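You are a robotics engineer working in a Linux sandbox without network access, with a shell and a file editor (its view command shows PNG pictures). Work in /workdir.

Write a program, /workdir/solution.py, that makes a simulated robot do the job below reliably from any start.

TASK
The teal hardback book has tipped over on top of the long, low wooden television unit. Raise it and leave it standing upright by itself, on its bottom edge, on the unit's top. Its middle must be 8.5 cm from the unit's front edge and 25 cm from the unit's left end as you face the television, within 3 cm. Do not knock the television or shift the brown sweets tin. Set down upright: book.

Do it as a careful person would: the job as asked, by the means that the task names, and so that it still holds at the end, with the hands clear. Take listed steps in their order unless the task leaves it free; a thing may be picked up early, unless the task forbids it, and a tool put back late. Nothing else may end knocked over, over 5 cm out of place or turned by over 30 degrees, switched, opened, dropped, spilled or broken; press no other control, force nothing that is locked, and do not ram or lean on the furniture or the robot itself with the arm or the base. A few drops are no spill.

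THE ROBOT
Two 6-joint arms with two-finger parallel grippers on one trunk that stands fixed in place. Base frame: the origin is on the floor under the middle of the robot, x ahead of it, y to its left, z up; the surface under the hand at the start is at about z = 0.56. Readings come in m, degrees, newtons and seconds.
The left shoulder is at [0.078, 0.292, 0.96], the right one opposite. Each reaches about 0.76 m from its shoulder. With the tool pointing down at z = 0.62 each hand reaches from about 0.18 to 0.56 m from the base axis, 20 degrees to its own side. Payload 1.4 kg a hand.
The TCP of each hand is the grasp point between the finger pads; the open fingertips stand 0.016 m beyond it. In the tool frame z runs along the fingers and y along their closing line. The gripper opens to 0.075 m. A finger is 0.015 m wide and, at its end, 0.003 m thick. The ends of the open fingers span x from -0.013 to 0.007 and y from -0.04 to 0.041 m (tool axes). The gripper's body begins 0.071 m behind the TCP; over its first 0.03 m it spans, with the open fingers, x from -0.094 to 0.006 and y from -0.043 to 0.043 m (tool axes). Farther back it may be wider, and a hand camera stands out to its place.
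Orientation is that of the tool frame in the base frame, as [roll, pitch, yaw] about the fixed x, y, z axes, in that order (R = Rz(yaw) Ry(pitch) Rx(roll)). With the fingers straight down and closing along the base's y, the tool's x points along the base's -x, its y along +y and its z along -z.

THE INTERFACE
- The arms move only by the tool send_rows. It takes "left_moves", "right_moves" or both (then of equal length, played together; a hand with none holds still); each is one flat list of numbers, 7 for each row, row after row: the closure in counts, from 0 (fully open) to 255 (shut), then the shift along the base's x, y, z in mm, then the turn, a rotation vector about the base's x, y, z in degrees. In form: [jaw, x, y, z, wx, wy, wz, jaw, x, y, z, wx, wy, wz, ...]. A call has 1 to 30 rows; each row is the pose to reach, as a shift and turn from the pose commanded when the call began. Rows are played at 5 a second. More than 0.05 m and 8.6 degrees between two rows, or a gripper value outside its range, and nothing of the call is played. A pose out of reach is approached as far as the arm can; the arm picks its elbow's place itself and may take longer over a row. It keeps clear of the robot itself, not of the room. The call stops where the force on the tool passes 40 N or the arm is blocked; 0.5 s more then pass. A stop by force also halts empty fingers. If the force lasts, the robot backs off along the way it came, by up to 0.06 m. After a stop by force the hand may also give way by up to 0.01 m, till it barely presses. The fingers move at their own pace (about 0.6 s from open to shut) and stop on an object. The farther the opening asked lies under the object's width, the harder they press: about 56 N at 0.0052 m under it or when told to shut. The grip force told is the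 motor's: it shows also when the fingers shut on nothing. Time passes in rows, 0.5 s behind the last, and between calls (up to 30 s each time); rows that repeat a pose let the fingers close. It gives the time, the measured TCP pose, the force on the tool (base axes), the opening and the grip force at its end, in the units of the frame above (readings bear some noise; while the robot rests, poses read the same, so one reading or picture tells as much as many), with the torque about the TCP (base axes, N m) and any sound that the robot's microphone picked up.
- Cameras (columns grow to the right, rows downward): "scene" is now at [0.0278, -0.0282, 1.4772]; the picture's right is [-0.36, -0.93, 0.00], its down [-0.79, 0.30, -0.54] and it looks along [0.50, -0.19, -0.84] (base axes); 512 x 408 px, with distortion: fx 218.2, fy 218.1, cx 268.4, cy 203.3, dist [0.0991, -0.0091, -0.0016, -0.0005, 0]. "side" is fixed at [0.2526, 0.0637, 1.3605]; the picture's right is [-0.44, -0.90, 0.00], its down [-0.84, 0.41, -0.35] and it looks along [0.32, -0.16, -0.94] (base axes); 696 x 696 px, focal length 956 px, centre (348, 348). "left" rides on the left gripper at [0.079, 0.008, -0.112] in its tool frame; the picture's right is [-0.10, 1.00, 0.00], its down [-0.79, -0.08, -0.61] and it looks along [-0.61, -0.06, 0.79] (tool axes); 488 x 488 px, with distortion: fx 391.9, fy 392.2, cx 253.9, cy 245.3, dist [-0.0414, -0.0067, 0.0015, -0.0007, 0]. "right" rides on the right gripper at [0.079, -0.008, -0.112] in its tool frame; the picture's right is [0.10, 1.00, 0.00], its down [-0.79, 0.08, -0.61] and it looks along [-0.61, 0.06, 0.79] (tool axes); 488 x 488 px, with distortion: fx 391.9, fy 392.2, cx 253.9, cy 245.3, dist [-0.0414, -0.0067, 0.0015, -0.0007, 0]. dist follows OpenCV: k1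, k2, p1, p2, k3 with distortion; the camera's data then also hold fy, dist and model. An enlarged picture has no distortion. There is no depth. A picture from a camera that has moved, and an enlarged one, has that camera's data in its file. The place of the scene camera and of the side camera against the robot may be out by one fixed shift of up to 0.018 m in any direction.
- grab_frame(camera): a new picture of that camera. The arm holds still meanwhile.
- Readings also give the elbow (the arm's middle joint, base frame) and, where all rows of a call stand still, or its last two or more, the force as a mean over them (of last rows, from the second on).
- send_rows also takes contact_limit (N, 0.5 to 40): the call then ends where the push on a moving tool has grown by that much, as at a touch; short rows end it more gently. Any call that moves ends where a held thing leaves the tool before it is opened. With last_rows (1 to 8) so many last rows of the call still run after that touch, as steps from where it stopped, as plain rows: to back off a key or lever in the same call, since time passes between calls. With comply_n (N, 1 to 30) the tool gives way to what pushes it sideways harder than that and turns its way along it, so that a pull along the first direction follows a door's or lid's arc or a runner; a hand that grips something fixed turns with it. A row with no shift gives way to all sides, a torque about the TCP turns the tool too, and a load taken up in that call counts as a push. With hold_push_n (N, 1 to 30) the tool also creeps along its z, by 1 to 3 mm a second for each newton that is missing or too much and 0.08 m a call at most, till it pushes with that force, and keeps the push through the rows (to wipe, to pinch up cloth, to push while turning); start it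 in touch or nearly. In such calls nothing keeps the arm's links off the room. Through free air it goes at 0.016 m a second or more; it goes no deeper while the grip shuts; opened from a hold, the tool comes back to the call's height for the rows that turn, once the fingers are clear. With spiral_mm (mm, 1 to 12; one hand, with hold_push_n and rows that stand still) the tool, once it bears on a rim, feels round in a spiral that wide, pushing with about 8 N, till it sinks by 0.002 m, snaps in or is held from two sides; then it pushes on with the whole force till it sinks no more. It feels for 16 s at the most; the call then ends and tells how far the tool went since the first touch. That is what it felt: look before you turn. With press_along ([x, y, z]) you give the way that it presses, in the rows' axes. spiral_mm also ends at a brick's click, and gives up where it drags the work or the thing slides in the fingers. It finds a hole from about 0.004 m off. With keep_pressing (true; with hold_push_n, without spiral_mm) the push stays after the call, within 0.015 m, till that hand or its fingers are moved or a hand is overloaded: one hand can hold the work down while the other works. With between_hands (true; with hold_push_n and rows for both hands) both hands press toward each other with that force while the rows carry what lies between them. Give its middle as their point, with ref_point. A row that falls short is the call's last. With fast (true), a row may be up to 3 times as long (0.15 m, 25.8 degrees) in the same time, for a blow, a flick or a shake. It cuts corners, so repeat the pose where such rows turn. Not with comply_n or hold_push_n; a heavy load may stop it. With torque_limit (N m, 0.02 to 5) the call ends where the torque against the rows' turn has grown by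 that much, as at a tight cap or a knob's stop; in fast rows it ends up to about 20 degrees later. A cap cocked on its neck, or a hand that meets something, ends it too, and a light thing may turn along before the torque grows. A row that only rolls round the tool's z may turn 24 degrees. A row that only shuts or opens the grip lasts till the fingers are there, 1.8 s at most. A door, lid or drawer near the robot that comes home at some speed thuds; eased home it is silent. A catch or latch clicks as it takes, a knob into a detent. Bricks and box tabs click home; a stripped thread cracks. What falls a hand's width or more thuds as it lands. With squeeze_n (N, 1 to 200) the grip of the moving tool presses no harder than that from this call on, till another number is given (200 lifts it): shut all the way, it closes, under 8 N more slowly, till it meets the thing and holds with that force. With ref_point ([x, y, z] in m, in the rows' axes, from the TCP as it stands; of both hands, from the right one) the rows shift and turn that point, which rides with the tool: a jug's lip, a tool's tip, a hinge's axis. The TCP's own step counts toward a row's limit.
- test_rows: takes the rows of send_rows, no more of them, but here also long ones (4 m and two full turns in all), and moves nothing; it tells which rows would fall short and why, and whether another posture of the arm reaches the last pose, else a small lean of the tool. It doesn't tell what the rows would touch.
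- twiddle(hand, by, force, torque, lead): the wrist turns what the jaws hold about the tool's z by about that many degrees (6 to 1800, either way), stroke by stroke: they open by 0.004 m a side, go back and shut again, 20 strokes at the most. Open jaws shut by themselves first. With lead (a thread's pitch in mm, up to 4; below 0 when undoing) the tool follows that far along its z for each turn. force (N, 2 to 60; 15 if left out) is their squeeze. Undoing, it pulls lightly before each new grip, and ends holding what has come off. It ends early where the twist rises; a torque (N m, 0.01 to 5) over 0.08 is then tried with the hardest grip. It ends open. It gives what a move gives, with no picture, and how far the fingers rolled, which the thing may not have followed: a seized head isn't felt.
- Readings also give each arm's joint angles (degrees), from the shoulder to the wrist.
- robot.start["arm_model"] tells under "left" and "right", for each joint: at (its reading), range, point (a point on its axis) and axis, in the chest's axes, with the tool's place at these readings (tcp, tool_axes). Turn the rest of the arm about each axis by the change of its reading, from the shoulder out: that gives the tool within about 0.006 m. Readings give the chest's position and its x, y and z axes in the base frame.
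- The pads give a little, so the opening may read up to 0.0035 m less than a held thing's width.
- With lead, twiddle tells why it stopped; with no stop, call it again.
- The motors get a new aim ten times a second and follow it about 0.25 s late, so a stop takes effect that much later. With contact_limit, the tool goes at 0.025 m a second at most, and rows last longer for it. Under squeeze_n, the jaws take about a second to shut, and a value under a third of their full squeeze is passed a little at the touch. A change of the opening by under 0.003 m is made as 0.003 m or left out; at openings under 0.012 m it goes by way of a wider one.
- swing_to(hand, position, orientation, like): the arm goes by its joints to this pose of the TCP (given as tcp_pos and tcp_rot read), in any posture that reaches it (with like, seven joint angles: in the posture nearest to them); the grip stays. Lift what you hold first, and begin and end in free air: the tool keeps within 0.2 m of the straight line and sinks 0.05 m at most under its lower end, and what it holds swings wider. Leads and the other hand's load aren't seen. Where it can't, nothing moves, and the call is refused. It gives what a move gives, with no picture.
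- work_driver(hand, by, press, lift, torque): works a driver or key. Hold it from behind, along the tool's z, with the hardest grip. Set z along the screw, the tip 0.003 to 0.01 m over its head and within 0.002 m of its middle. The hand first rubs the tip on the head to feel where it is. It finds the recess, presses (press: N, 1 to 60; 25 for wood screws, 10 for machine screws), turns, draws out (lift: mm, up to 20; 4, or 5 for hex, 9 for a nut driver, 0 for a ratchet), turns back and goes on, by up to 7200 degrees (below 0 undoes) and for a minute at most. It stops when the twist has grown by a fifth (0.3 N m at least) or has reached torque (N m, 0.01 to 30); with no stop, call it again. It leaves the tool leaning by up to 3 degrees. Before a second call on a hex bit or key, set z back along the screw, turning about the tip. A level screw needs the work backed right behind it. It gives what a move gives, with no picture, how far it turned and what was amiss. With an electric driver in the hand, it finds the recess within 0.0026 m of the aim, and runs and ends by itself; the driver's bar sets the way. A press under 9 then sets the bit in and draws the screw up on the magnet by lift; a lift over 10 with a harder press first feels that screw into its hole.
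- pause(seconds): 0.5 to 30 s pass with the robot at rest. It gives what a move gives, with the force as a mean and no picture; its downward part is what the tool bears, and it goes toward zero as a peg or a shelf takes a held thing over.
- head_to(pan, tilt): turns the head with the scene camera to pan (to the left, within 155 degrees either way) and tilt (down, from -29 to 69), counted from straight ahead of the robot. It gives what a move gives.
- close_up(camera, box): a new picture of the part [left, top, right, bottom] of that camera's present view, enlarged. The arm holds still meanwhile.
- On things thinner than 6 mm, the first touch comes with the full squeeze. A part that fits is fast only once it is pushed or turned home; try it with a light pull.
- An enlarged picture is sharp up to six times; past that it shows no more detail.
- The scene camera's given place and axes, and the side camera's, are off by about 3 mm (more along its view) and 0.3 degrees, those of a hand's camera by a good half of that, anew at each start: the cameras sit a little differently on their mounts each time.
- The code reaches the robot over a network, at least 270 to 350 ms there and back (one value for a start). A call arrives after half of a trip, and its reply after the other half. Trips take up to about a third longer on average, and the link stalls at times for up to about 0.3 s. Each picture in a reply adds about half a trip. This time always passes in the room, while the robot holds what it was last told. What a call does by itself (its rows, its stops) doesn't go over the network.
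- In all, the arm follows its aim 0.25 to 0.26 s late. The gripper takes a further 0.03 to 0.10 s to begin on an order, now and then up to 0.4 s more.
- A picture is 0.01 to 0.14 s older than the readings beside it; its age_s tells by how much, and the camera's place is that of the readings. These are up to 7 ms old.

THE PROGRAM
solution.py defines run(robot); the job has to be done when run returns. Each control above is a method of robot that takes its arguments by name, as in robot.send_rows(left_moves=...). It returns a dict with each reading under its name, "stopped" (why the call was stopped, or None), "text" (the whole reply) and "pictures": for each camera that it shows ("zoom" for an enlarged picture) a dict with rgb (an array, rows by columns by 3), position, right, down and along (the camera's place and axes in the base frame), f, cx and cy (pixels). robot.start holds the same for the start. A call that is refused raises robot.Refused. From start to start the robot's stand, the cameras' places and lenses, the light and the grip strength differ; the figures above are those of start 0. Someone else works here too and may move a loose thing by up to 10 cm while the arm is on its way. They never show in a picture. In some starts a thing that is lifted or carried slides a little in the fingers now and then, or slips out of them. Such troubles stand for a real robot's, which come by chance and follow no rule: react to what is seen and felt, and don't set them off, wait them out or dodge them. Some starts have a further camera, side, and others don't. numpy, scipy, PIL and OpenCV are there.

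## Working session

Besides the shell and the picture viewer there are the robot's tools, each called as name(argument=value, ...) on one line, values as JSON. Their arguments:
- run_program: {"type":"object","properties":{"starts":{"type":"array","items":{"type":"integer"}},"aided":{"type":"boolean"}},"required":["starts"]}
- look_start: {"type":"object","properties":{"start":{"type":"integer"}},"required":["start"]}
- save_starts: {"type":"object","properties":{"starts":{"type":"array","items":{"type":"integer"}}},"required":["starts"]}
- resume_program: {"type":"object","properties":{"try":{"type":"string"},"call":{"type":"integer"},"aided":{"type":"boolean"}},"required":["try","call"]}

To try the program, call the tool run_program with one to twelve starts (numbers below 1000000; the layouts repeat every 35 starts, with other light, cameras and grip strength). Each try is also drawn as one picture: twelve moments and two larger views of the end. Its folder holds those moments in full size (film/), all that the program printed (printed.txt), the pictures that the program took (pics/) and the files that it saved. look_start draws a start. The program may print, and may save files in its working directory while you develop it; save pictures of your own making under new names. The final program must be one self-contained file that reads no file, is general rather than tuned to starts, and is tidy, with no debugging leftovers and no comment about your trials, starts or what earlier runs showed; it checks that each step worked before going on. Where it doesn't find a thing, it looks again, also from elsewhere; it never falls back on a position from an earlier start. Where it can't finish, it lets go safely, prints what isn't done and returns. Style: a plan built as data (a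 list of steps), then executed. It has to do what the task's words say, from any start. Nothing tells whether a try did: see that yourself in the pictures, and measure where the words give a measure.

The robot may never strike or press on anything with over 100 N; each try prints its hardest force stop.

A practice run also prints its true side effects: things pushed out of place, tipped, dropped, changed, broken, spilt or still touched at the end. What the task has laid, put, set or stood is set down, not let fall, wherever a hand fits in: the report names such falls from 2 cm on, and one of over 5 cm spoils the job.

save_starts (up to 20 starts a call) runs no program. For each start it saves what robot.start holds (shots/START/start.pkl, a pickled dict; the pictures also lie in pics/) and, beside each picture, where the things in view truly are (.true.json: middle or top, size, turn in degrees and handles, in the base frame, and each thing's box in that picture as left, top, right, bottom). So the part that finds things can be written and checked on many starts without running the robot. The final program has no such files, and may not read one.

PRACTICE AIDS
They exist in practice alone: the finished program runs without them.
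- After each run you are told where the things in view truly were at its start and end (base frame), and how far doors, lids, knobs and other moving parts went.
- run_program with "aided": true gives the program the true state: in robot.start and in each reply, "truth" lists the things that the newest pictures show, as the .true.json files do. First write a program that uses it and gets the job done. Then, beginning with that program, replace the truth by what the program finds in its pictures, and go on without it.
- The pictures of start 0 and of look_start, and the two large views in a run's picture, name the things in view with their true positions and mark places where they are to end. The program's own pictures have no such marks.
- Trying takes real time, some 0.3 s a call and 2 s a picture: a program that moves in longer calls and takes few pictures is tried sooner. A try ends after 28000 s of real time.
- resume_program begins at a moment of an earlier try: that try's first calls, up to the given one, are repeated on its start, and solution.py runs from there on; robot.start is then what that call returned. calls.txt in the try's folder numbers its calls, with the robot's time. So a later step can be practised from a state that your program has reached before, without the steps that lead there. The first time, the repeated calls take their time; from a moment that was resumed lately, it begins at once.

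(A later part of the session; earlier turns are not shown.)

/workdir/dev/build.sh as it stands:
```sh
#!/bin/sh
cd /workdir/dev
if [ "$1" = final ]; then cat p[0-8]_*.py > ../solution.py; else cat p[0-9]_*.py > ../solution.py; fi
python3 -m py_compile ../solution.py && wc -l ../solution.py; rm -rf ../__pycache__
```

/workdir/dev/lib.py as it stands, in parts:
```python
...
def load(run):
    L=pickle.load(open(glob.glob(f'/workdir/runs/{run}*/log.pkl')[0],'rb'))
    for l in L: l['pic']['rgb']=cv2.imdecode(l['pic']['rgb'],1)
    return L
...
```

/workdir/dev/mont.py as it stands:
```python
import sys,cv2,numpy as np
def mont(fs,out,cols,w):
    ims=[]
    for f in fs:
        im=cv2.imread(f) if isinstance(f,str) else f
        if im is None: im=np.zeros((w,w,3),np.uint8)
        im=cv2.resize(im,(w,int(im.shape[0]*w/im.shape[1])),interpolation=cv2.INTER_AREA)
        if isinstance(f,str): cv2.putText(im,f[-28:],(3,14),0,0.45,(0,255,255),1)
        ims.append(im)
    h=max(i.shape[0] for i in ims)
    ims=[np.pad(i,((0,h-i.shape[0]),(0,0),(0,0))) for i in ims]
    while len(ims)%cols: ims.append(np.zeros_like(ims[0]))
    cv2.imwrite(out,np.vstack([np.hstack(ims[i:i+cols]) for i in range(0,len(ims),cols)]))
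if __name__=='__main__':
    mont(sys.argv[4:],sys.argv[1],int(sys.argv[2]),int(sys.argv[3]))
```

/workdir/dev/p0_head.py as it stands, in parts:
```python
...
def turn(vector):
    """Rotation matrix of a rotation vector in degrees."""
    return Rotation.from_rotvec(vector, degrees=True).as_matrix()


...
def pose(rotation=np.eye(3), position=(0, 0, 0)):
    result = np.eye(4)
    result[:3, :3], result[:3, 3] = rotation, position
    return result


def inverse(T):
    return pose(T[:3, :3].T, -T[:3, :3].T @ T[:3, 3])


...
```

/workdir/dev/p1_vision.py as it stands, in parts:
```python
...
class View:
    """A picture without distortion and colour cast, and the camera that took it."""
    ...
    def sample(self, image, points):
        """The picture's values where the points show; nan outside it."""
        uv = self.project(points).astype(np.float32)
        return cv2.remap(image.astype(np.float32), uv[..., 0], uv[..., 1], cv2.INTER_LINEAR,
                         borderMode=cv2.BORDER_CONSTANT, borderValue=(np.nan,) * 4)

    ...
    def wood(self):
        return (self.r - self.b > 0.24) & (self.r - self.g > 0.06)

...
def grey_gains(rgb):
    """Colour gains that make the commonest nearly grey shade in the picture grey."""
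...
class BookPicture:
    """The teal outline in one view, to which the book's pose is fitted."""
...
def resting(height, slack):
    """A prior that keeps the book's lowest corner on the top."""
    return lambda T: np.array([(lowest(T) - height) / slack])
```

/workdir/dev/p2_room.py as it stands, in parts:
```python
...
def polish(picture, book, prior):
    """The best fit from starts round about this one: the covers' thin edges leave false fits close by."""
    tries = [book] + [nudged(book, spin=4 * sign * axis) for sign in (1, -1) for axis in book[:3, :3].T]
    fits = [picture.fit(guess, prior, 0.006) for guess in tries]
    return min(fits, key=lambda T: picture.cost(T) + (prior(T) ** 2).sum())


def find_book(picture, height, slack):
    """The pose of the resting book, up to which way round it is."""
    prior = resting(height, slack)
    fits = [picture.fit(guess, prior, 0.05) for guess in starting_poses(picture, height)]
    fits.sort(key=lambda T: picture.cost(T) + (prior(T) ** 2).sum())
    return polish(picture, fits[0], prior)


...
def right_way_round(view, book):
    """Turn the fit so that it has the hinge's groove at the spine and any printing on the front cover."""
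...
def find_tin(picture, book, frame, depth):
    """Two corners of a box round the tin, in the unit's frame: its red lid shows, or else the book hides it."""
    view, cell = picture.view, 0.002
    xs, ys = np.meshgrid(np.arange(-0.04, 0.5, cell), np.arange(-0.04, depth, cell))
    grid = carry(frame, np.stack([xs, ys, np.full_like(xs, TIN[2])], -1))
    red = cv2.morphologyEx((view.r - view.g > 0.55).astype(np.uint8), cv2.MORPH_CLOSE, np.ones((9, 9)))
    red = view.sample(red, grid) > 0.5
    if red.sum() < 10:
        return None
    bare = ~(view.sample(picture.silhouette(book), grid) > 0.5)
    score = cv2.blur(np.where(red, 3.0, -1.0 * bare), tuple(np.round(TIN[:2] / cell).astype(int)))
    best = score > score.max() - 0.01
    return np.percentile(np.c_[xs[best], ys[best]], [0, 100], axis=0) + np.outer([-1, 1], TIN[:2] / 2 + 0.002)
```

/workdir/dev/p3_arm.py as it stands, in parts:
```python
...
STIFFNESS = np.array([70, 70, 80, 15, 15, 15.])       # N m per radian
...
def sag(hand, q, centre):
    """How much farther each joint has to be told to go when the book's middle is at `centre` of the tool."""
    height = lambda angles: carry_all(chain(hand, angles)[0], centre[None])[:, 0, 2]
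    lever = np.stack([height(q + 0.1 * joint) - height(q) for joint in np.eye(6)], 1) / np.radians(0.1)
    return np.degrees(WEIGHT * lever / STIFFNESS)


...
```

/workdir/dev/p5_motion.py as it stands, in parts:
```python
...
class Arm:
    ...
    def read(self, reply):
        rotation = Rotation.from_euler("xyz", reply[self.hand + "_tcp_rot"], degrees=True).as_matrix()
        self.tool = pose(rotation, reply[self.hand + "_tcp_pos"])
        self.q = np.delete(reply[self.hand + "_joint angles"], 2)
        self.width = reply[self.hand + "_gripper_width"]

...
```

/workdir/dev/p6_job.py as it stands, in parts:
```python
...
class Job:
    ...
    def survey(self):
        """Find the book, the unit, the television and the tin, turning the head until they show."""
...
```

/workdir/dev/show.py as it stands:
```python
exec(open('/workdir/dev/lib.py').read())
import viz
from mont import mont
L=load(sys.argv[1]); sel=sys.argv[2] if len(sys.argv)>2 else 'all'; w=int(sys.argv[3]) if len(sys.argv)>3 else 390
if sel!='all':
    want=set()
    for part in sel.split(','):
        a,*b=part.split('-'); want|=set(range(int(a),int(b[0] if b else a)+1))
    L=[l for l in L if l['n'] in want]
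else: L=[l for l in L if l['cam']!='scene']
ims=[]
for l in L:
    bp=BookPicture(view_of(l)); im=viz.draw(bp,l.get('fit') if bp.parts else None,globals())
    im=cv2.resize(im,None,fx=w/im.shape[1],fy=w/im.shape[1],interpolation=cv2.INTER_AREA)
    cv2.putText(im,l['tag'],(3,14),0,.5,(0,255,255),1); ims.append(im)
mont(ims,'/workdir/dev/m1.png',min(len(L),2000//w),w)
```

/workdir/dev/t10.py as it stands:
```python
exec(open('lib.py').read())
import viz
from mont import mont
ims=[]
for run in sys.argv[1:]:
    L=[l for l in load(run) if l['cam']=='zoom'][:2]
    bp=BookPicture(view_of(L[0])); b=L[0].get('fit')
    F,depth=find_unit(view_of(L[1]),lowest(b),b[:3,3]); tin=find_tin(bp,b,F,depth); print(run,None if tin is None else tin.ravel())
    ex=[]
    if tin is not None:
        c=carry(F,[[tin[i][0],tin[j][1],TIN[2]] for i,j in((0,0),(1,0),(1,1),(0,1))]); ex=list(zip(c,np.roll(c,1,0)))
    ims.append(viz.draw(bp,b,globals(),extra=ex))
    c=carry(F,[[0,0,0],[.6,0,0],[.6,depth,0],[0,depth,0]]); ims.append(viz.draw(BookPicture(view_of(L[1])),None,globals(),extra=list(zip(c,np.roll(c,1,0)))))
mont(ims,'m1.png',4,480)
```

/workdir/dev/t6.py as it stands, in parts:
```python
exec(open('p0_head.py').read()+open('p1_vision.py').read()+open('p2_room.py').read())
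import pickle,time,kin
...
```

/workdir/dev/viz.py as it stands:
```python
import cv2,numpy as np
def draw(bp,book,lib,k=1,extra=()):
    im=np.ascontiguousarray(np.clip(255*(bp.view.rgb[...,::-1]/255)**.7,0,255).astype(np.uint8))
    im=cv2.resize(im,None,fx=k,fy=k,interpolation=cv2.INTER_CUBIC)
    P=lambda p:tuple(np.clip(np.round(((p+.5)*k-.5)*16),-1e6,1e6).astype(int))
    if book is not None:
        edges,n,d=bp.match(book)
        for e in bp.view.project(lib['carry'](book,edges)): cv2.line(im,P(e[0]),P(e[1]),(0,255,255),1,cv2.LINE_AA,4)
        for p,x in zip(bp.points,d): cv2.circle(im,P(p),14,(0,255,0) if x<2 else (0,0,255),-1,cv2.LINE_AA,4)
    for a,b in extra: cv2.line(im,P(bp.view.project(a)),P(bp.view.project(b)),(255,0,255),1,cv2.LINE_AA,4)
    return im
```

View /workdir/dev/m1.png

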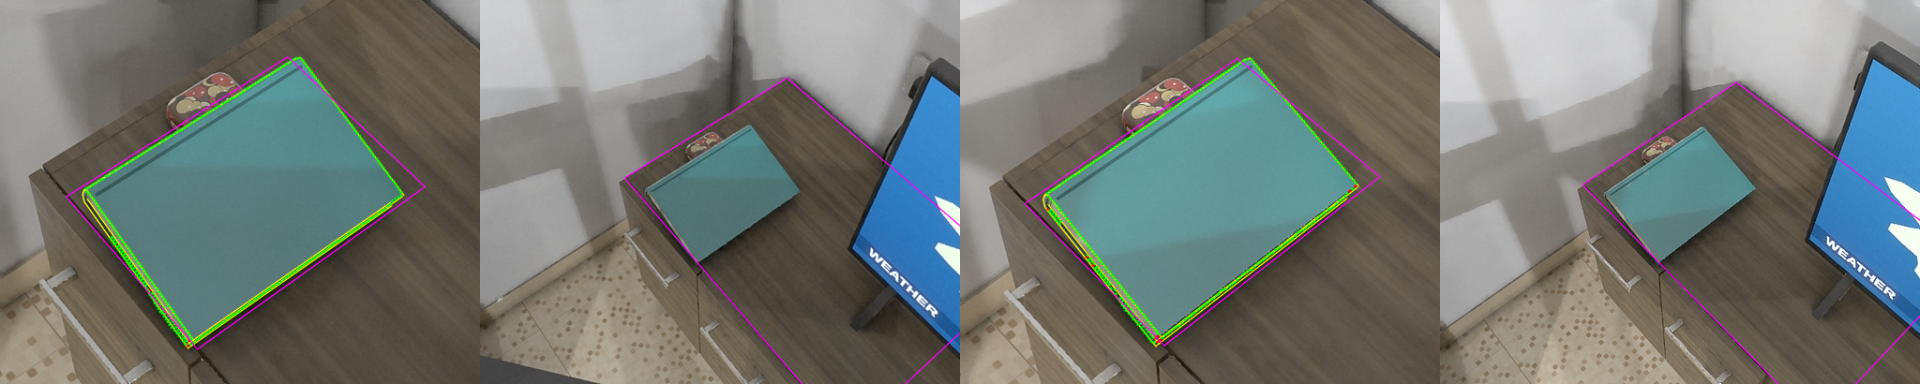

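```bash
cd /workdir/dev; python3 - <<'E'
p=open('p2_room.py').read()
p=p.replace('''    red = cv2.morphologyEx((view.r - view.g > 0.55).astype(np.uint8), cv2.MORPH_CLOSE, np.ones((9, 9)))
    red = view.sample(red, grid) > 0.5
''','''    redness = view.r - view.g
    red = view.sample(redness, grid) > 1.5 * np.median(redness[view.wood()]) + 0.12
''').replace("np.where(red, 3.0, -1.0 * bare)","np.where(red, 40.0, -1.0 * bare)").replace("TIN[:2] / 2 + 0.002)","TIN[:2] / 2 + 0.004)")
open('p2_room.py','w').write(p)
E
python3 t10.py 008_start1 008_start12; python3 - <<'E'
exec(open('lib.py').read())
for s in (0,3,5,8,17,24,28,29):
    d=pickle.load(open(f'../runs/006_start{s}/survey.pkl','rb')); g=grey_gains(d['scene']['rgb'])
    bp=BookPicture(View(d['near'],g)); b=find_book(bp,.56,.012); b=polish(bp,right_way_round(bp.view,b),resting(.56,.012))
    F=b@inverse(BK); v=bp.view; r=v.r-v.g
    print(s,find_tin(bp,b,F,.42).ravel(),np.median(r[v.wood()]),np.percentile(r[v.wood()],[90,97,99.7]))
E
```

```text
008_start1 [0.034 0.109 0.142 0.194]
008_start12 [0.034 0.109 0.142 0.192]
0 [0.034 0.107 0.142 0.192] 0.12956429 [0.146 0.157 0.5  ]
3 [0.034 0.107 0.142 0.192] 0.12552726 [0.144 0.156 0.541]
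5 [0.032 0.107 0.142 0.19 ] 0.13381577 [0.153 0.163 0.517]
8 [0.034 0.107 0.142 0.19 ] 0.12537324 [0.151 0.165 0.524]
17 [0.034 0.107 0.142 0.192] 0.12487507 [0.144 0.158 0.52 ]
24 [0.032 0.081 0.142 0.186] 0.12863874 [0.151 0.164 0.454]
28 [0.034 0.107 0.142 0.19 ] 0.12818861 [0.151 0.163 0.51 ]
29 [0.034 0.107 0.142 0.192] 0.13271856 [0.157 0.172 0.484]
```

```bash
cd /workdir/dev; ./build.sh
```

```text
1224 ../solution.py
```

run_program(starts=[1,12], aided=true)

```text
start 1: the program ran to its end; ended at 124 s after 46 calls; force stops 0; side effects: none; picture: runs/009_start1/film.png
truly, at the start (base frame, m): book middle [0.593, 0.126, 0.6], turned 51.0 degrees; television middle [0.312, -0.4, 0.8], turned -129.0 degrees; television plug middle [0.751, -0.177, 0.78], turned -129.0 degrees; television cord middle [0.612, -0.266, 0.592]; sweets tin middle [0.681, 0.163, 0.577], turned 141.0 degrees
truly, at the end (base frame, m): book middle [0.527, 0.086, 0.677], turned -179.0 degrees; television rack top top [0.589, 0.148, 0.56], turned -129.0 degrees
truly, parts that move: toy cupboard left door turns from 0 (shut) to 100 (open) degrees: 0 at the start, 0 to 0 on the way, 0 at the end; toy cupboard right door turns from 0 (shut) to 100 (open) degrees: 0 at the start, 0 to 0 on the way, 0 at the end
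2 -11. ] deg2.9 w31.9 load1.0
     #29 l q[ -4.1  67.3  94.2 -17.   36.8  24.2] e[ 0.1 -0.1  0.6 -0.3  1.9  0.4] mm[ 0.3  2.3 -4.3] deg2.0 w31.9 load1.0
   #30 watch c[182.5 112.6  92.9] up[-29.9  13.4 -56.6] yaw-0 low12.4 sup[0.88, 1.0] TRUE [0.58, 0.112, 0.657] yaw81.0 tilt76 z[0.576, 0.738] tin [0.681, 0.163, 0.577] held [-47.2 103.8  -6.4] [-1.6  3.  -2. ]
* carry the book over its place (call 30)
     #32 l q[  6.4  59.7  71.7  47.5  59.4 100.3] e[-0.2  0.7  1.   0.5  2.3 -0.1] mm[ -7.6   7.4 -15.5] deg3.1 w31.9 load1.0
   grasp left at[-40.   97.5   0. ] slant30 way1 skew[-15.  -0.   5.] shift0 yaw40 lean0 cost19.6
* set the book down (call 32)
   #33 watch c[238.5  86.4 116.5] up[ 0.1 88.   2. ] yaw42 low-1.6 sup[0.85, 1.0] TRUE [0.523, 0.085, 0.682] yaw-177.0 tilt2 z[0.563, 0.8] tin [0.681, 0.163, 0.577] held [-43.8 114.1   7.9] [-2.4  0.3 -0.1]
     #34 l q[ 7.7 55.6 72.8 49.  60.1 99.2] e[-0.2  0.2 -1.   0.7  0.4 -0.1] mm[3.1 1.5 1.6] deg0.3 w31.9 load1.0
   #35 watch c[247.2  90.3 145.7] up[-0.3 89.5 -0.4] yaw40 low27.6 sup[0.85, 1.0] TRUE [0.522, 0.076, 0.709] yaw-179.0 tilt1 z[0.591, 0.826] tin [0.681, 0.163, 0.577] held [-43.9 112.3   5.9] [-2.7  0.3 -0.2]
     #36 l q[ 7.8 57.4 72.9 45.6 60.2 99.3] e[ 0.  -2.1 -0.3  0.5  0.6  0.2] mm[ 6.5 -0.3 17.1] deg1.9 w31.9 load1.0
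     #37 l q[ 7.8 58.5 73.  45.7 60.6 99.4] e[ 0.  -1.  -0.2  0.6  1.   0.3] mm[2.6 1.2 6.8] deg1.0 w31.9 load0.0
   #38 watch c[240.   90.9 116.7] up[-3.5 86.4 -0.8] yaw40 low-5.6 sup[0.86, 1.0] TRUE [0.526, 0.081, 0.682] yaw-179.0 tilt3 z[0.56, 0.804] tin [0.681, 0.163, 0.577] held [-45.  114.5   8.4] [-3.  3. -0.]
* let go of the book (call 38)
     #39 l q[ 6.7 59.  71.6 45.8 58.  97.4] e[ 0.6 -0.3 -0.2 -1.3 -2.5  0.1] mm[  3.7 -10.6   8.8] deg3.0 w37.0 load0.0
     #40 l q[ 5.9 59.2 71.4 47.3 59.3 97.2] e[-0.2 -0.1 -0.4  0.2 -1.2 -0.1] mm[ 2.  -0.9  4.9] deg1.2 w37.0 load0.0
     #42 l q[ 5.9 59.4 71.2 47.6 59.3 97.1] e[-0.2  0.1 -0.6  0.5 -1.2 -0.2] mm[ 1.7 -0.7  4.3] deg1.2 w74.9 load0.0
* withdraw the hand (call 42)
     #43 l q[ 2.3 57.  67.1 57.9 59.  93. ] e[-0.2  2.1 -1.1  0.9 -0.2 -0.2] mm[ -2.    1.1 -11.2] deg1.7 w74.9 load0.0
     #45 l q[ 23.4 -14.5  65.   -9.5  89.4  24.6] e[-0.6  0.5  0.   0.5 -0.6  0.6] mm[ 5.9 -1.6 -3.8] deg1.0 w74.9 load0.0
* check the book (call 45)
   #46 measure c[235.7  87.2 114.8] up[-0.2 89.8  0.2] yaw40 low-2.9 sup[0.96, 1.0] TRUE [0.527, 0.086, 0.677] yaw-179.0 tilt0 z[0.56, 0.795]
The book stands upright, 1.4 cm from its place.

start 12: the program ran to its end; ended at 104 s after 35 calls; force stops 0; side effects: books book5 is still touched; picture: runs/009_start12/film.png
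truly, at the start (base frame, m): book middle [0.652, -0.041, 0.6], turned 38.0 degrees; television middle [0.261, -0.492, 0.8], turned -142.0 degrees; television cord middle [0.583, -0.427, 0.592]; television plug middle [0.739, -0.371, 0.78], turned -142.0 degrees
truly, at the end (base frame, m): book middle [0.514, -0.007, 0.679], turned -50.0 degrees; sweets tin middle [0.746, -0.024, 0.577], turned 128.0 degrees
truly, parts that move: toy cupboard left door turns from 0 (shut) to 100 (open) degrees: 0 at the start, 0 to 0 on the way, 0 at the end; toy cupboard right door turns from 0 (shut) to 100 (open) degrees: 0 at the start, 0 to 0 on the way, 0 at the end
w-0 low0.0 sup[0.96, 1.0] TRUE [0.652, -0.041, 0.6] yaw38.0 tilt90 z[0.56, 0.641] tin [0.746, -0.024, 0.577]
     #20 l q[ 13.   97.9  56.9 -35.   58.4  50.7] e[-0.1  0.4 -0.1 -0.6 -0.2 -0. ] mm[-1.1  0.3 -2.3] deg0.3 w75.1 load0.0
     #21 l q[ 13.   97.9  56.5 -34.6  58.4  50.7] e[-0.1  0.4 -0.5 -0.2 -0.2 -0. ] mm[-0.1  0.2 -1.3] deg0.2 w75.1 load0.0
* take hold of the book (call 21)
     #22 l q[ 13.2  97.9  56.1 -34.8  57.5  52. ] e[ 0.1  0.4 -0.9 -0.4 -1.1  1.3] mm[-0.5 -3.9  3.1] deg1.7 w47.5 load0.0
     #23 l q[ 17.   81.   70.7 -32.7  62.3  54.7] e[-0.8  0.9 -1.3  0.1  0.3  1.3] mm[ 6.4  6.2 -2.4] deg1.7 w32.9 load0.5
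     #24 l q[ 17.1  81.1  70.7 -32.8  62.3  54.8] e[-0.7  1.  -1.3 -0.   0.3  1.4] mm[ 6.4  5.9 -2.2] deg1.8 w32.8 load0.5
* lift the book (call 24)
   #25 watch c[173.2 134.7  77.4] up[-17.5  21.6 -61.6] yaw-2 low-4.1 sup[0.9, 1.0] TRUE [0.655, -0.065, 0.642] yaw91.0 tilt68 z[0.56, 0.724] tin [0.746, -0.024, 0.577] held [-27.1 107.1 -14.6] [-3.1 -2.3  2.5]
     #26 l q[ 17.3  76.1  74.3 -29.3  63.4  54.8] e[ 0.2  1.  -0.6  1.8  1.1  0. ] mm[ -3.2   1.2 -12.4] deg2.4 w31.9 load1.0
     #27 l q[ 17.1  75.5  75.2 -29.5  63.3  54.4] e[ 0.   0.4  0.3  1.6  1.  -0.4] mm[ -4.2   3.3 -11.4] deg2.4 w31.9 load1.0
   #28 watch c[176.3 127.5  85.2] up[-17.   27.2 -57.1] yaw-3 low-5.4 sup[0.91, 1.0] TRUE [0.647, -0.061, 0.651] yaw98.0 tilt62 z[0.56, 0.743] tin [0.746, -0.024, 0.577] held [-31.6 112.2 -15.2] [ 0.3 -2.7  2.4]
     #29 l q[ 17.2  70.6  78.8 -25.4  64.4  53.7] e[ 0.1  0.7  0.4  1.6  1.  -0.7] mm[ -6.4   4.3 -15.6] deg2.6 w31.9 load1.0
     #30 l q[ 17.1  69.9  78.8 -25.5  64.2  53.9] e[-0.   0.   0.4  1.5  0.8 -0.5] mm[-3.1  3.5 -7.3] deg1.8 w31.9 load1.0
   #31 watch c[175.9 121.  105.7] up[-16.8  29.2 -55.5] yaw-3 low12.1 sup[0.88, 1.0] TRUE [0.643, -0.056, 0.673] yaw100.0 tilt60 z[0.578, 0.767] tin [0.746, -0.024, 0.577] held [-32.  113.3 -15.8] [ 0.5 -2.6  2.3]
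* carry the book over its place (call 31)
     #34 l q[  40.3   44.7   94.1   19.7   86.6 -101.5] e[-0.1  0.9 -0.3  1.3 -1.5  0.7] mm[-7.2  1.7 -9.8] deg2.6 w31.9 load1.0
   grasp left at[-30.   97.5   0. ] slant5 way1 skew[-25.  -0.   0.] shift0 yaw180 lean-24 cost49.7
* set the book down (call 34)
   #35 watch c[175.9 121.  105.7] up[-16.8  29.2 -55.5] yaw-3 low12.1 sup[0.37, 1.0] TRUE [0.514, -0.007, 0.679] yaw-50.0 tilt21 z[0.56, 0.797] tin [0.746, -0.024, 0.577] held [-32.  113.3 -15.8] [ 0.5 -2.6  2.3]
Could not set the book down: the book doesn't show in the hand.
```

```bash
cd /workdir/dev; head -32 ../runs/009_start1/printed.txt | cut -c1-230; head -22 ../runs/009_start12/printed.txt | cut -c1-230; python3 show.py 009_start1; cp m1.png m2.png; python3 show.py 009_start12
```

```text
* fold the arms out of the view (call 0)
     #2 l q[ 23.9 -15.3  65.7 -10.1  90.3  24.3] e[-0.1 -0.3  0.7 -0.1  0.3  0.3] mm[ 0.9  1.1 -2.1] deg0.5 w75.0 load0.0
     #4 r q[ 24.  -15.1  65.5  -9.6  90.1  24.2] e[ 0.  -0.1  0.5  0.4  0.1  0.2] mm[ 2.1  1.  -3.1] deg0.8 w75.0 load0.0
* find the book and the furniture (call 4)
   #10 measure c[165.5 112.1  41.8] up[-18.8   0.4 -71.2] yaw-0 low0.0 sup[0.99, 1.0] TRUE [0.593, 0.126, 0.6] yaw51.0 tilt90 z[0.56, 0.641]
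   room [604.3 321.4 554.3] depth 0.423 tv [396.4 194.7] tin [ 34.  108.5 142.  191.5]
* choose a grasp (call 10)
   grasp left at[-40.   97.5   0. ] slant30 way1 skew[-15.  -0.   5.] shift0 yaw30 lean0 cost19.6
* bring the hand to the book (call 10)
     #12 l q[-11.7  67.1 112.7 -32.1  28.7  12.2] e[ 0.1 -0.7  0.2 -0.4  0.5  0.3] mm[3.9 0.2 3.6] deg0.8 w75.0 load0.0
   #13 check_unmoved c[165.5 112.1  41.8] up[-18.8   0.4 -71.2] yaw-0 low0.0 sup[0.97, 1.0] TRUE [0.593, 0.126, 0.6] yaw51.0 tilt90 z[0.56, 0.641] tin [0.681, 0.163, 0.577]
   #14 sight shift[10.7  4.2 -3.7] twist[-0.4 -3.7  0.2] sup[0.77, 0.97]
     #15 l q[-14.5  83.6  83.5  -9.9  28.2   5.5] e[ 0.1 -0.7  0.7 -0.8  0.2  0.3] mm[ 2.  -0.1  3.3] deg0.7 w75.0 load0.0
   #16 sight shift[10.5  0.2 -4.4] twist[-0.8 -4.   0.4] sup[0.78, 0.45]
     #17 l q[-13.   84.2  81.7 -10.5  28.4   8.2] e[-0.3 -0.8  0.6 -0.2 -0.7  0.1] mm[0.9 1.7 5.9] deg0.7 w75.0 load0.0
     #18 l q[-12.7  85.1  81.  -10.4  29.    8.1] e[-0.   0.1 -0.1 -0.1 -0.1  0. ] mm[-0.   0.5 -0.9] deg0.1 w75.0 load0.0
* put the fingers round the book (call 18)
   #19 check_unmoved c[165.5 112.1  41.8] up[-18.8   0.4 -71.2] yaw-0 low0.0 sup[0.97, 1.0] TRUE [0.593, 0.126, 0.6] yaw51.0 tilt90 z[0.56, 0.641] tin [0.681, 0.163, 0.577]
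     #20 l q[ -7.4  89.7  69.4 -11.1  31.7  16.9] e[-0.   0.2 -0.3  0.4  0.1 -0.5] mm[-0.7  0.2 -1.9] deg0.2 w75.0 load0.0
* take hold of the book (call 20)
     #21 l q[ -7.4  90.1  68.9 -10.9  31.1  18.6] e[-0.   0.6 -0.8  0.6 -0.5  1.2] mm[-1.2 -1.2 -0.9] deg1.7 w43.6 load0.0
     #22 l q[ -4.4  78.   86.2 -20.9  33.6  23.5] e[-0.4  1.9 -1.1  0.6 -0.4 -0.9] mm[ -4.    2.8 -11.2] deg0.7 w32.8 load0.5
     #23 l q[ -4.3  77.8  86.5 -21.3  33.6  24.1] e[-0.3  1.7 -0.8  0.2 -0.4 -0.3] mm[ -4.5   2.1 -10.6] deg1.0 w32.5 load0.5
* lift the book (call 23)
   #24 watch c[184.4 120.   63.4] up[-28.    7.4 -60.9] yaw1 low-3.2 sup[0.86, 1.0] TRUE [0.585, 0.106, 0.626] yaw70.0 tilt83 z[0.56, 0.693] tin [0.681, 0.163, 0.577] held [-43.2 102.1  -4.8] [-4.9  4.2 -2.3]
     #25 l q[ -4.1  74.   88.7 -18.4  34.4  23.5] e[ 0.2  1.6 -1.5  1.2  0.8 -0.6] mm[ -0.5  -0.5 -10.2] deg1.1 w31.9 load1.0
     #26 l q[ -4.2  72.7  90.6 -18.9  34.9  23.8] e[ 0.1  0.3  0.4  0.7  1.3 -0.3] mm[-4.1  0.4 -6.9] deg1.6 w31.9 load1.0
   #27 watch c[188.4 114.3  74.9] up[-29.4  12.1 -57.7] yaw-1 low-2.6 sup[0.87, 1.0] TRUE [0.579, 0.106, 0.637] yaw78.0 tilt78 z[0.56, 0.714] tin [0.681, 0.163, 0.577] held [-46.6 103.   -3.2] [-1.5  3.  -2.3]
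     #28 l q[ -4.1  67.9  94.3 -15.9  37.2  23.9] e[0.1 0.5 0.7 0.8 2.3 0.1] mm[ -5.    2.2 -11. ] deg2.9 w31.9 load1.0
     #29 l q[ -4.1  67.3  94.2 -17.   36.8  24.2] e[ 0.1 -0.1  0.6 -0.3  1.9  0.4] mm[ 0.3  2.3 -4.3] deg2.0 w31.9 load1.0
   #30 watch c[182.5 112.6  92.9] up[-29.9  13.4 -56.6] yaw-0 low12.4 sup[0.88, 1.0] TRUE [0.58, 0.112, 0.657] yaw81.0 tilt76 z[0.576, 0.738] tin [0.681, 0.163, 0.577] held [-47.2 103.8  -6.4] [-1.6  3.  -2. ]
* carry the book over its place (call 30)
* fold the arms out of the view (call 0)
     #2 l q[ 23.8 -14.9  65.2  -9.7  90.   24.5] e[-0.2  0.1  0.2  0.3  0.   0.5] mm[ 3.5 -0.5 -2.7] deg0.7 w75.1 load0.0
     #4 r q[ 23.8 -14.7  64.3  -9.   89.9  24.3] e[-0.2  0.3 -0.7  1.  -0.1  0.3] mm[ 1.9  0.2 -0.8] deg0.6 w75.1 load0.0
* find the book and the furniture (call 4)
   #10 measure c[165.3 111.3  42.2] up[-18.7   0.7 -71.3] yaw-0 low0.0 sup[0.96, 1.0] TRUE [0.652, -0.041, 0.6] yaw38.0 tilt90 z[0.56, 0.641]
   room [702.7 157.7 566.8] depth 0.422 tv [394.4 194.1] tin [ 34.  108.5 142.  191.5]
* choose a grasp (call 10)
   grasp left at[-30.   97.5   0. ] slant5 way1 skew[-25.  -0.   0.] shift0 yaw30 lean24 cost49.7
* bring the hand to the book (call 10)
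     #12 l q[ 11.2  69.9 108.4 -57.6  58.3  51.2] e[ 0.2 -1.   0.2  0.4  0.7 -0.2] mm[ 3.3 -1.5  5.4] deg0.7 w75.1 load0.0
   #13 check_unmoved c[165.3 111.3  42.2] up[-18.7   0.7 -71.3] yaw-0 low0.0 sup[0.97, 1.0] TRUE [0.652, -0.041, 0.6] yaw38.0 tilt90 z[0.56, 0.641] tin [0.746, -0.024, 0.577]
   #14 sight shift[  5.5  -8.6 -10.3] twist[-1.   1.5  1.3] sup[0.95, 1.0]
     #15 l q[  8.2  87.3  82.5 -48.3  55.1  47.8] e[ 0.2 -1.   0.5 -0.   0.5  0.4] mm[ 3.4 -1.3  6.5] deg0.5 w75.1 load0.0
   #16 sight shift[ 12.8  -9.8 -12.4] twist[-0.7  1.7  1.6] sup[0.85, 0.84]
     #17 l q[  8.9  89.8  75.8 -44.9  55.1  47.8] e[-0.  -1.   0.4 -0.1  0.1 -0.3] mm[3.8 0.  6.8] deg0.9 w75.1 load0.0
     #18 l q[  8.8  91.1  75.1 -44.9  55.   48.1] e[-0.1  0.3 -0.3 -0.1 -0.  -0. ] mm[ 0.9  0.8 -1.1] deg0.2 w75.1 load0.0
* put the fingers round the book (call 18)
   #19 check_unmoved c[165.3 111.3  42.2] up[-18.7   0.7 -71.3] yaw-0 low0.0 sup[0.96, 1.0] TRUE [0.652, -0.041, 0.6] yaw38.0 tilt90 z[0.56, 0.641] tin [0.746, -0.024, 0.577]
     #20 l q[ 13.   97.9  56.9 -35.   58.4  50.7] e[-0.1  0.4 -0.1 -0.6 -0.2 -0. ] mm[-1.1  0.3 -2.3] deg0.3 w75.1 load0.0
     #21 l q[ 13.   97.9  56.5 -34.6  58.4  50.7] e[-0.1  0.4 -0.5 -0.2 -0.2 -0. ] mm[-0.1  0.2 -1.3] deg0.2 w75.1 load0.0
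* take hold of the book (call 21)
     #22 l q[ 13.2  97.9  56.1 -34.8  57.5  52. ] e[ 0.1  0.4 -0.9 -0.4 -1.1  1.3] mm[-0.5 -3.9  3.1] deg1.7 w47.5 load0.0
```

View /workdir/dev/m2.png

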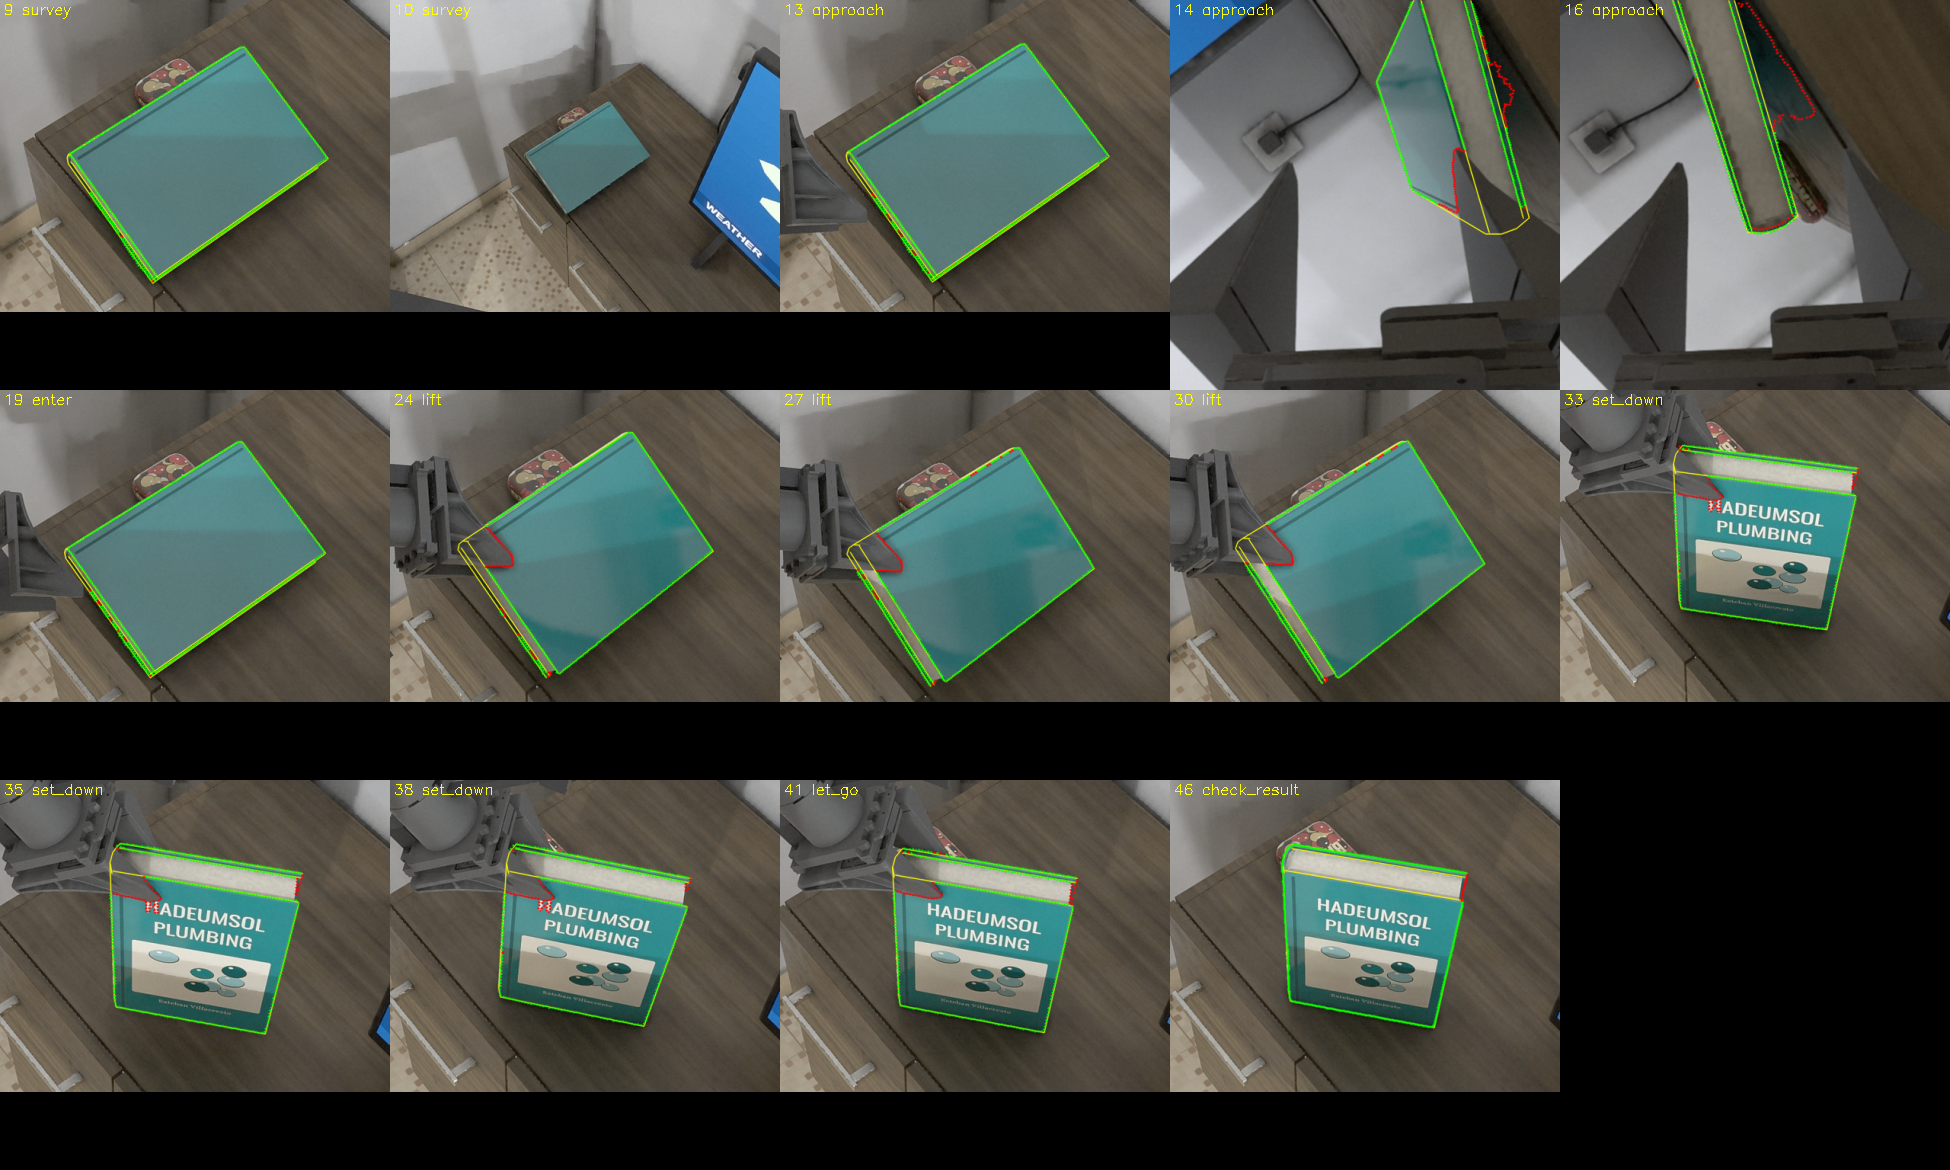

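View /workdir/dev/m1.png

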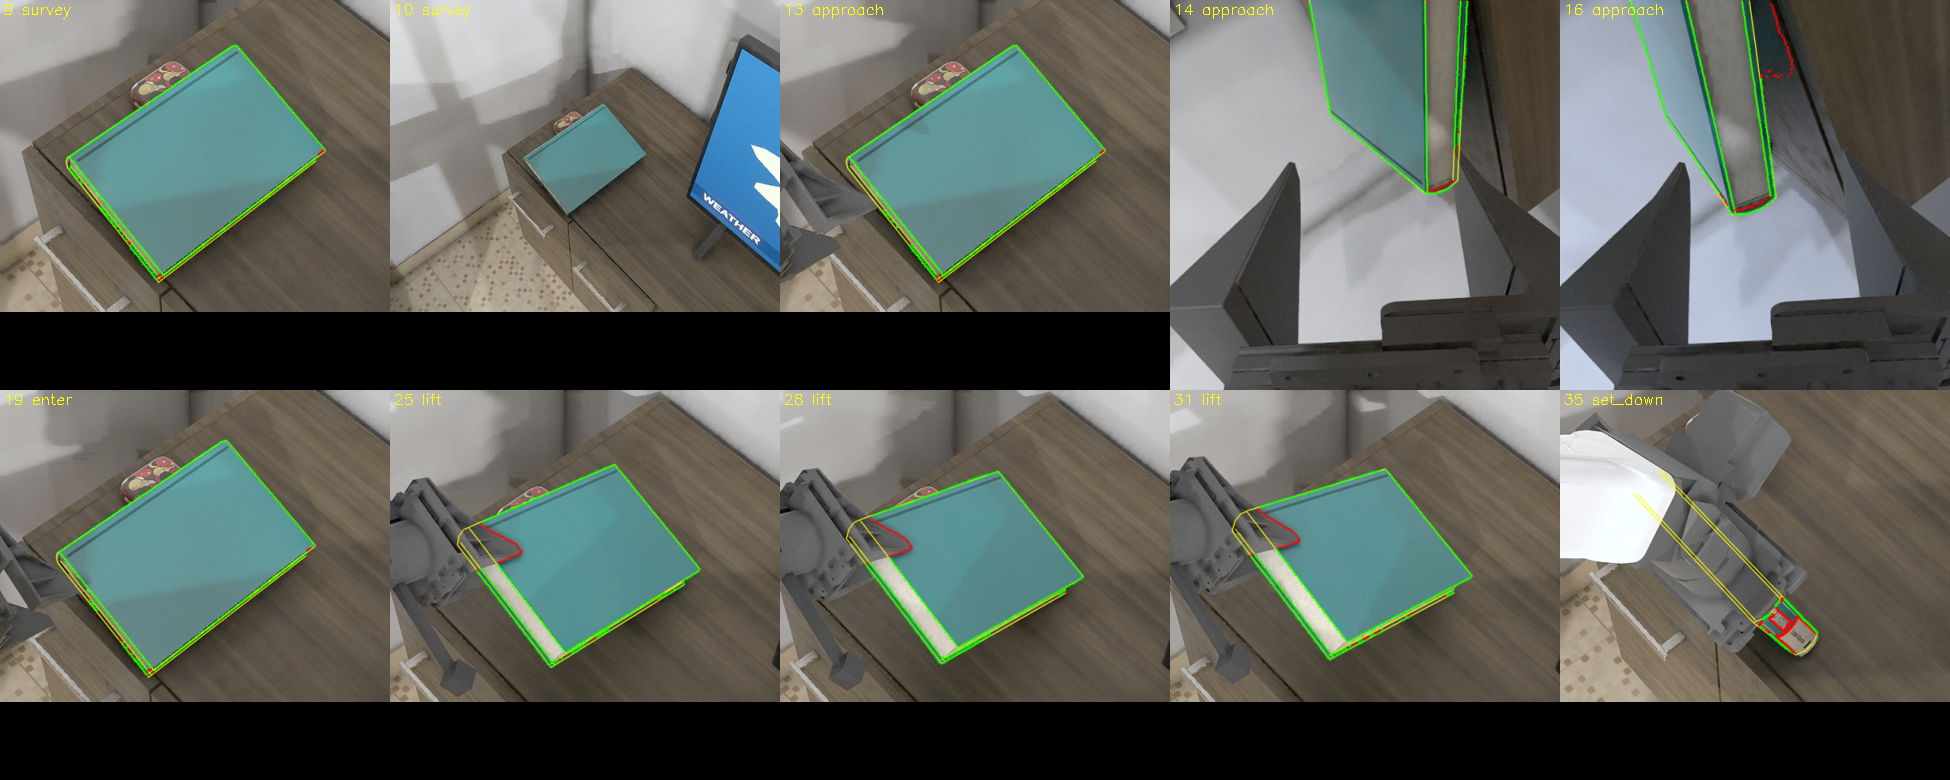

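```bash
cd /workdir/dev; python3 - <<'E'
exec(open('lib.py').read())
for q,e,held in (([-4.1,67.9,94.3,-15.9,37.2,23.9],[.1,.5,.7,.8,2.3,.1],(30,-.04)),([6.4,59.7,71.7,47.5,59.4,100.3],[-.2,.7,1,.5,2.3,-.1],(30,-.04)),([17.2,70.6,78.8,-25.4,64.4,53.7],[.1,.7,.4,1.6,1,-.7],(5,-.03)),([40.3,44.7,94.1,19.7,86.6,-101.5],[-.1,.9,-.3,1.3,-1.5,.7],(5,-.03))):
    z=turn(held[0]*Z)@-Y; H=pose(np.c_[np.cross(Z,z),Z,z],[held[1],.0975,0]); s=sag('left',np.array([q]),inverse(H)[:3,3])[0]
    print('tau',np.radians(s)*STIFFNESS,'sag',s,'needed',s-e)
E
```

```text
tau [ 0.    -3.361 -1.648 -0.725 -1.298  0.174] sag [ 0.    -2.751 -1.18  -2.77  -4.957  0.664] needed [-0.1   -3.251 -1.88  -3.57  -7.257  0.564]
tau [ 0.    -3.235 -1.638 -0.075 -1.14  -0.015] sag [ 0.    -2.648 -1.173 -0.286 -4.356 -0.058] needed [ 0.2   -3.348 -2.173 -0.786 -6.656  0.042]
tau [ 0.    -4.514 -2.77  -1.537 -0.635  0.371] sag [ 0.    -3.695 -1.984 -5.871 -2.426  1.419] needed [-0.1   -4.395 -2.384 -7.471 -3.426  2.119]
tau [ 0.    -3.71  -2.409 -0.964  0.315 -0.169] sag [ 0.    -3.036 -1.725 -3.682  1.205 -0.647] needed [ 0.1   -3.936 -1.425 -4.982  2.705 -1.347]
```

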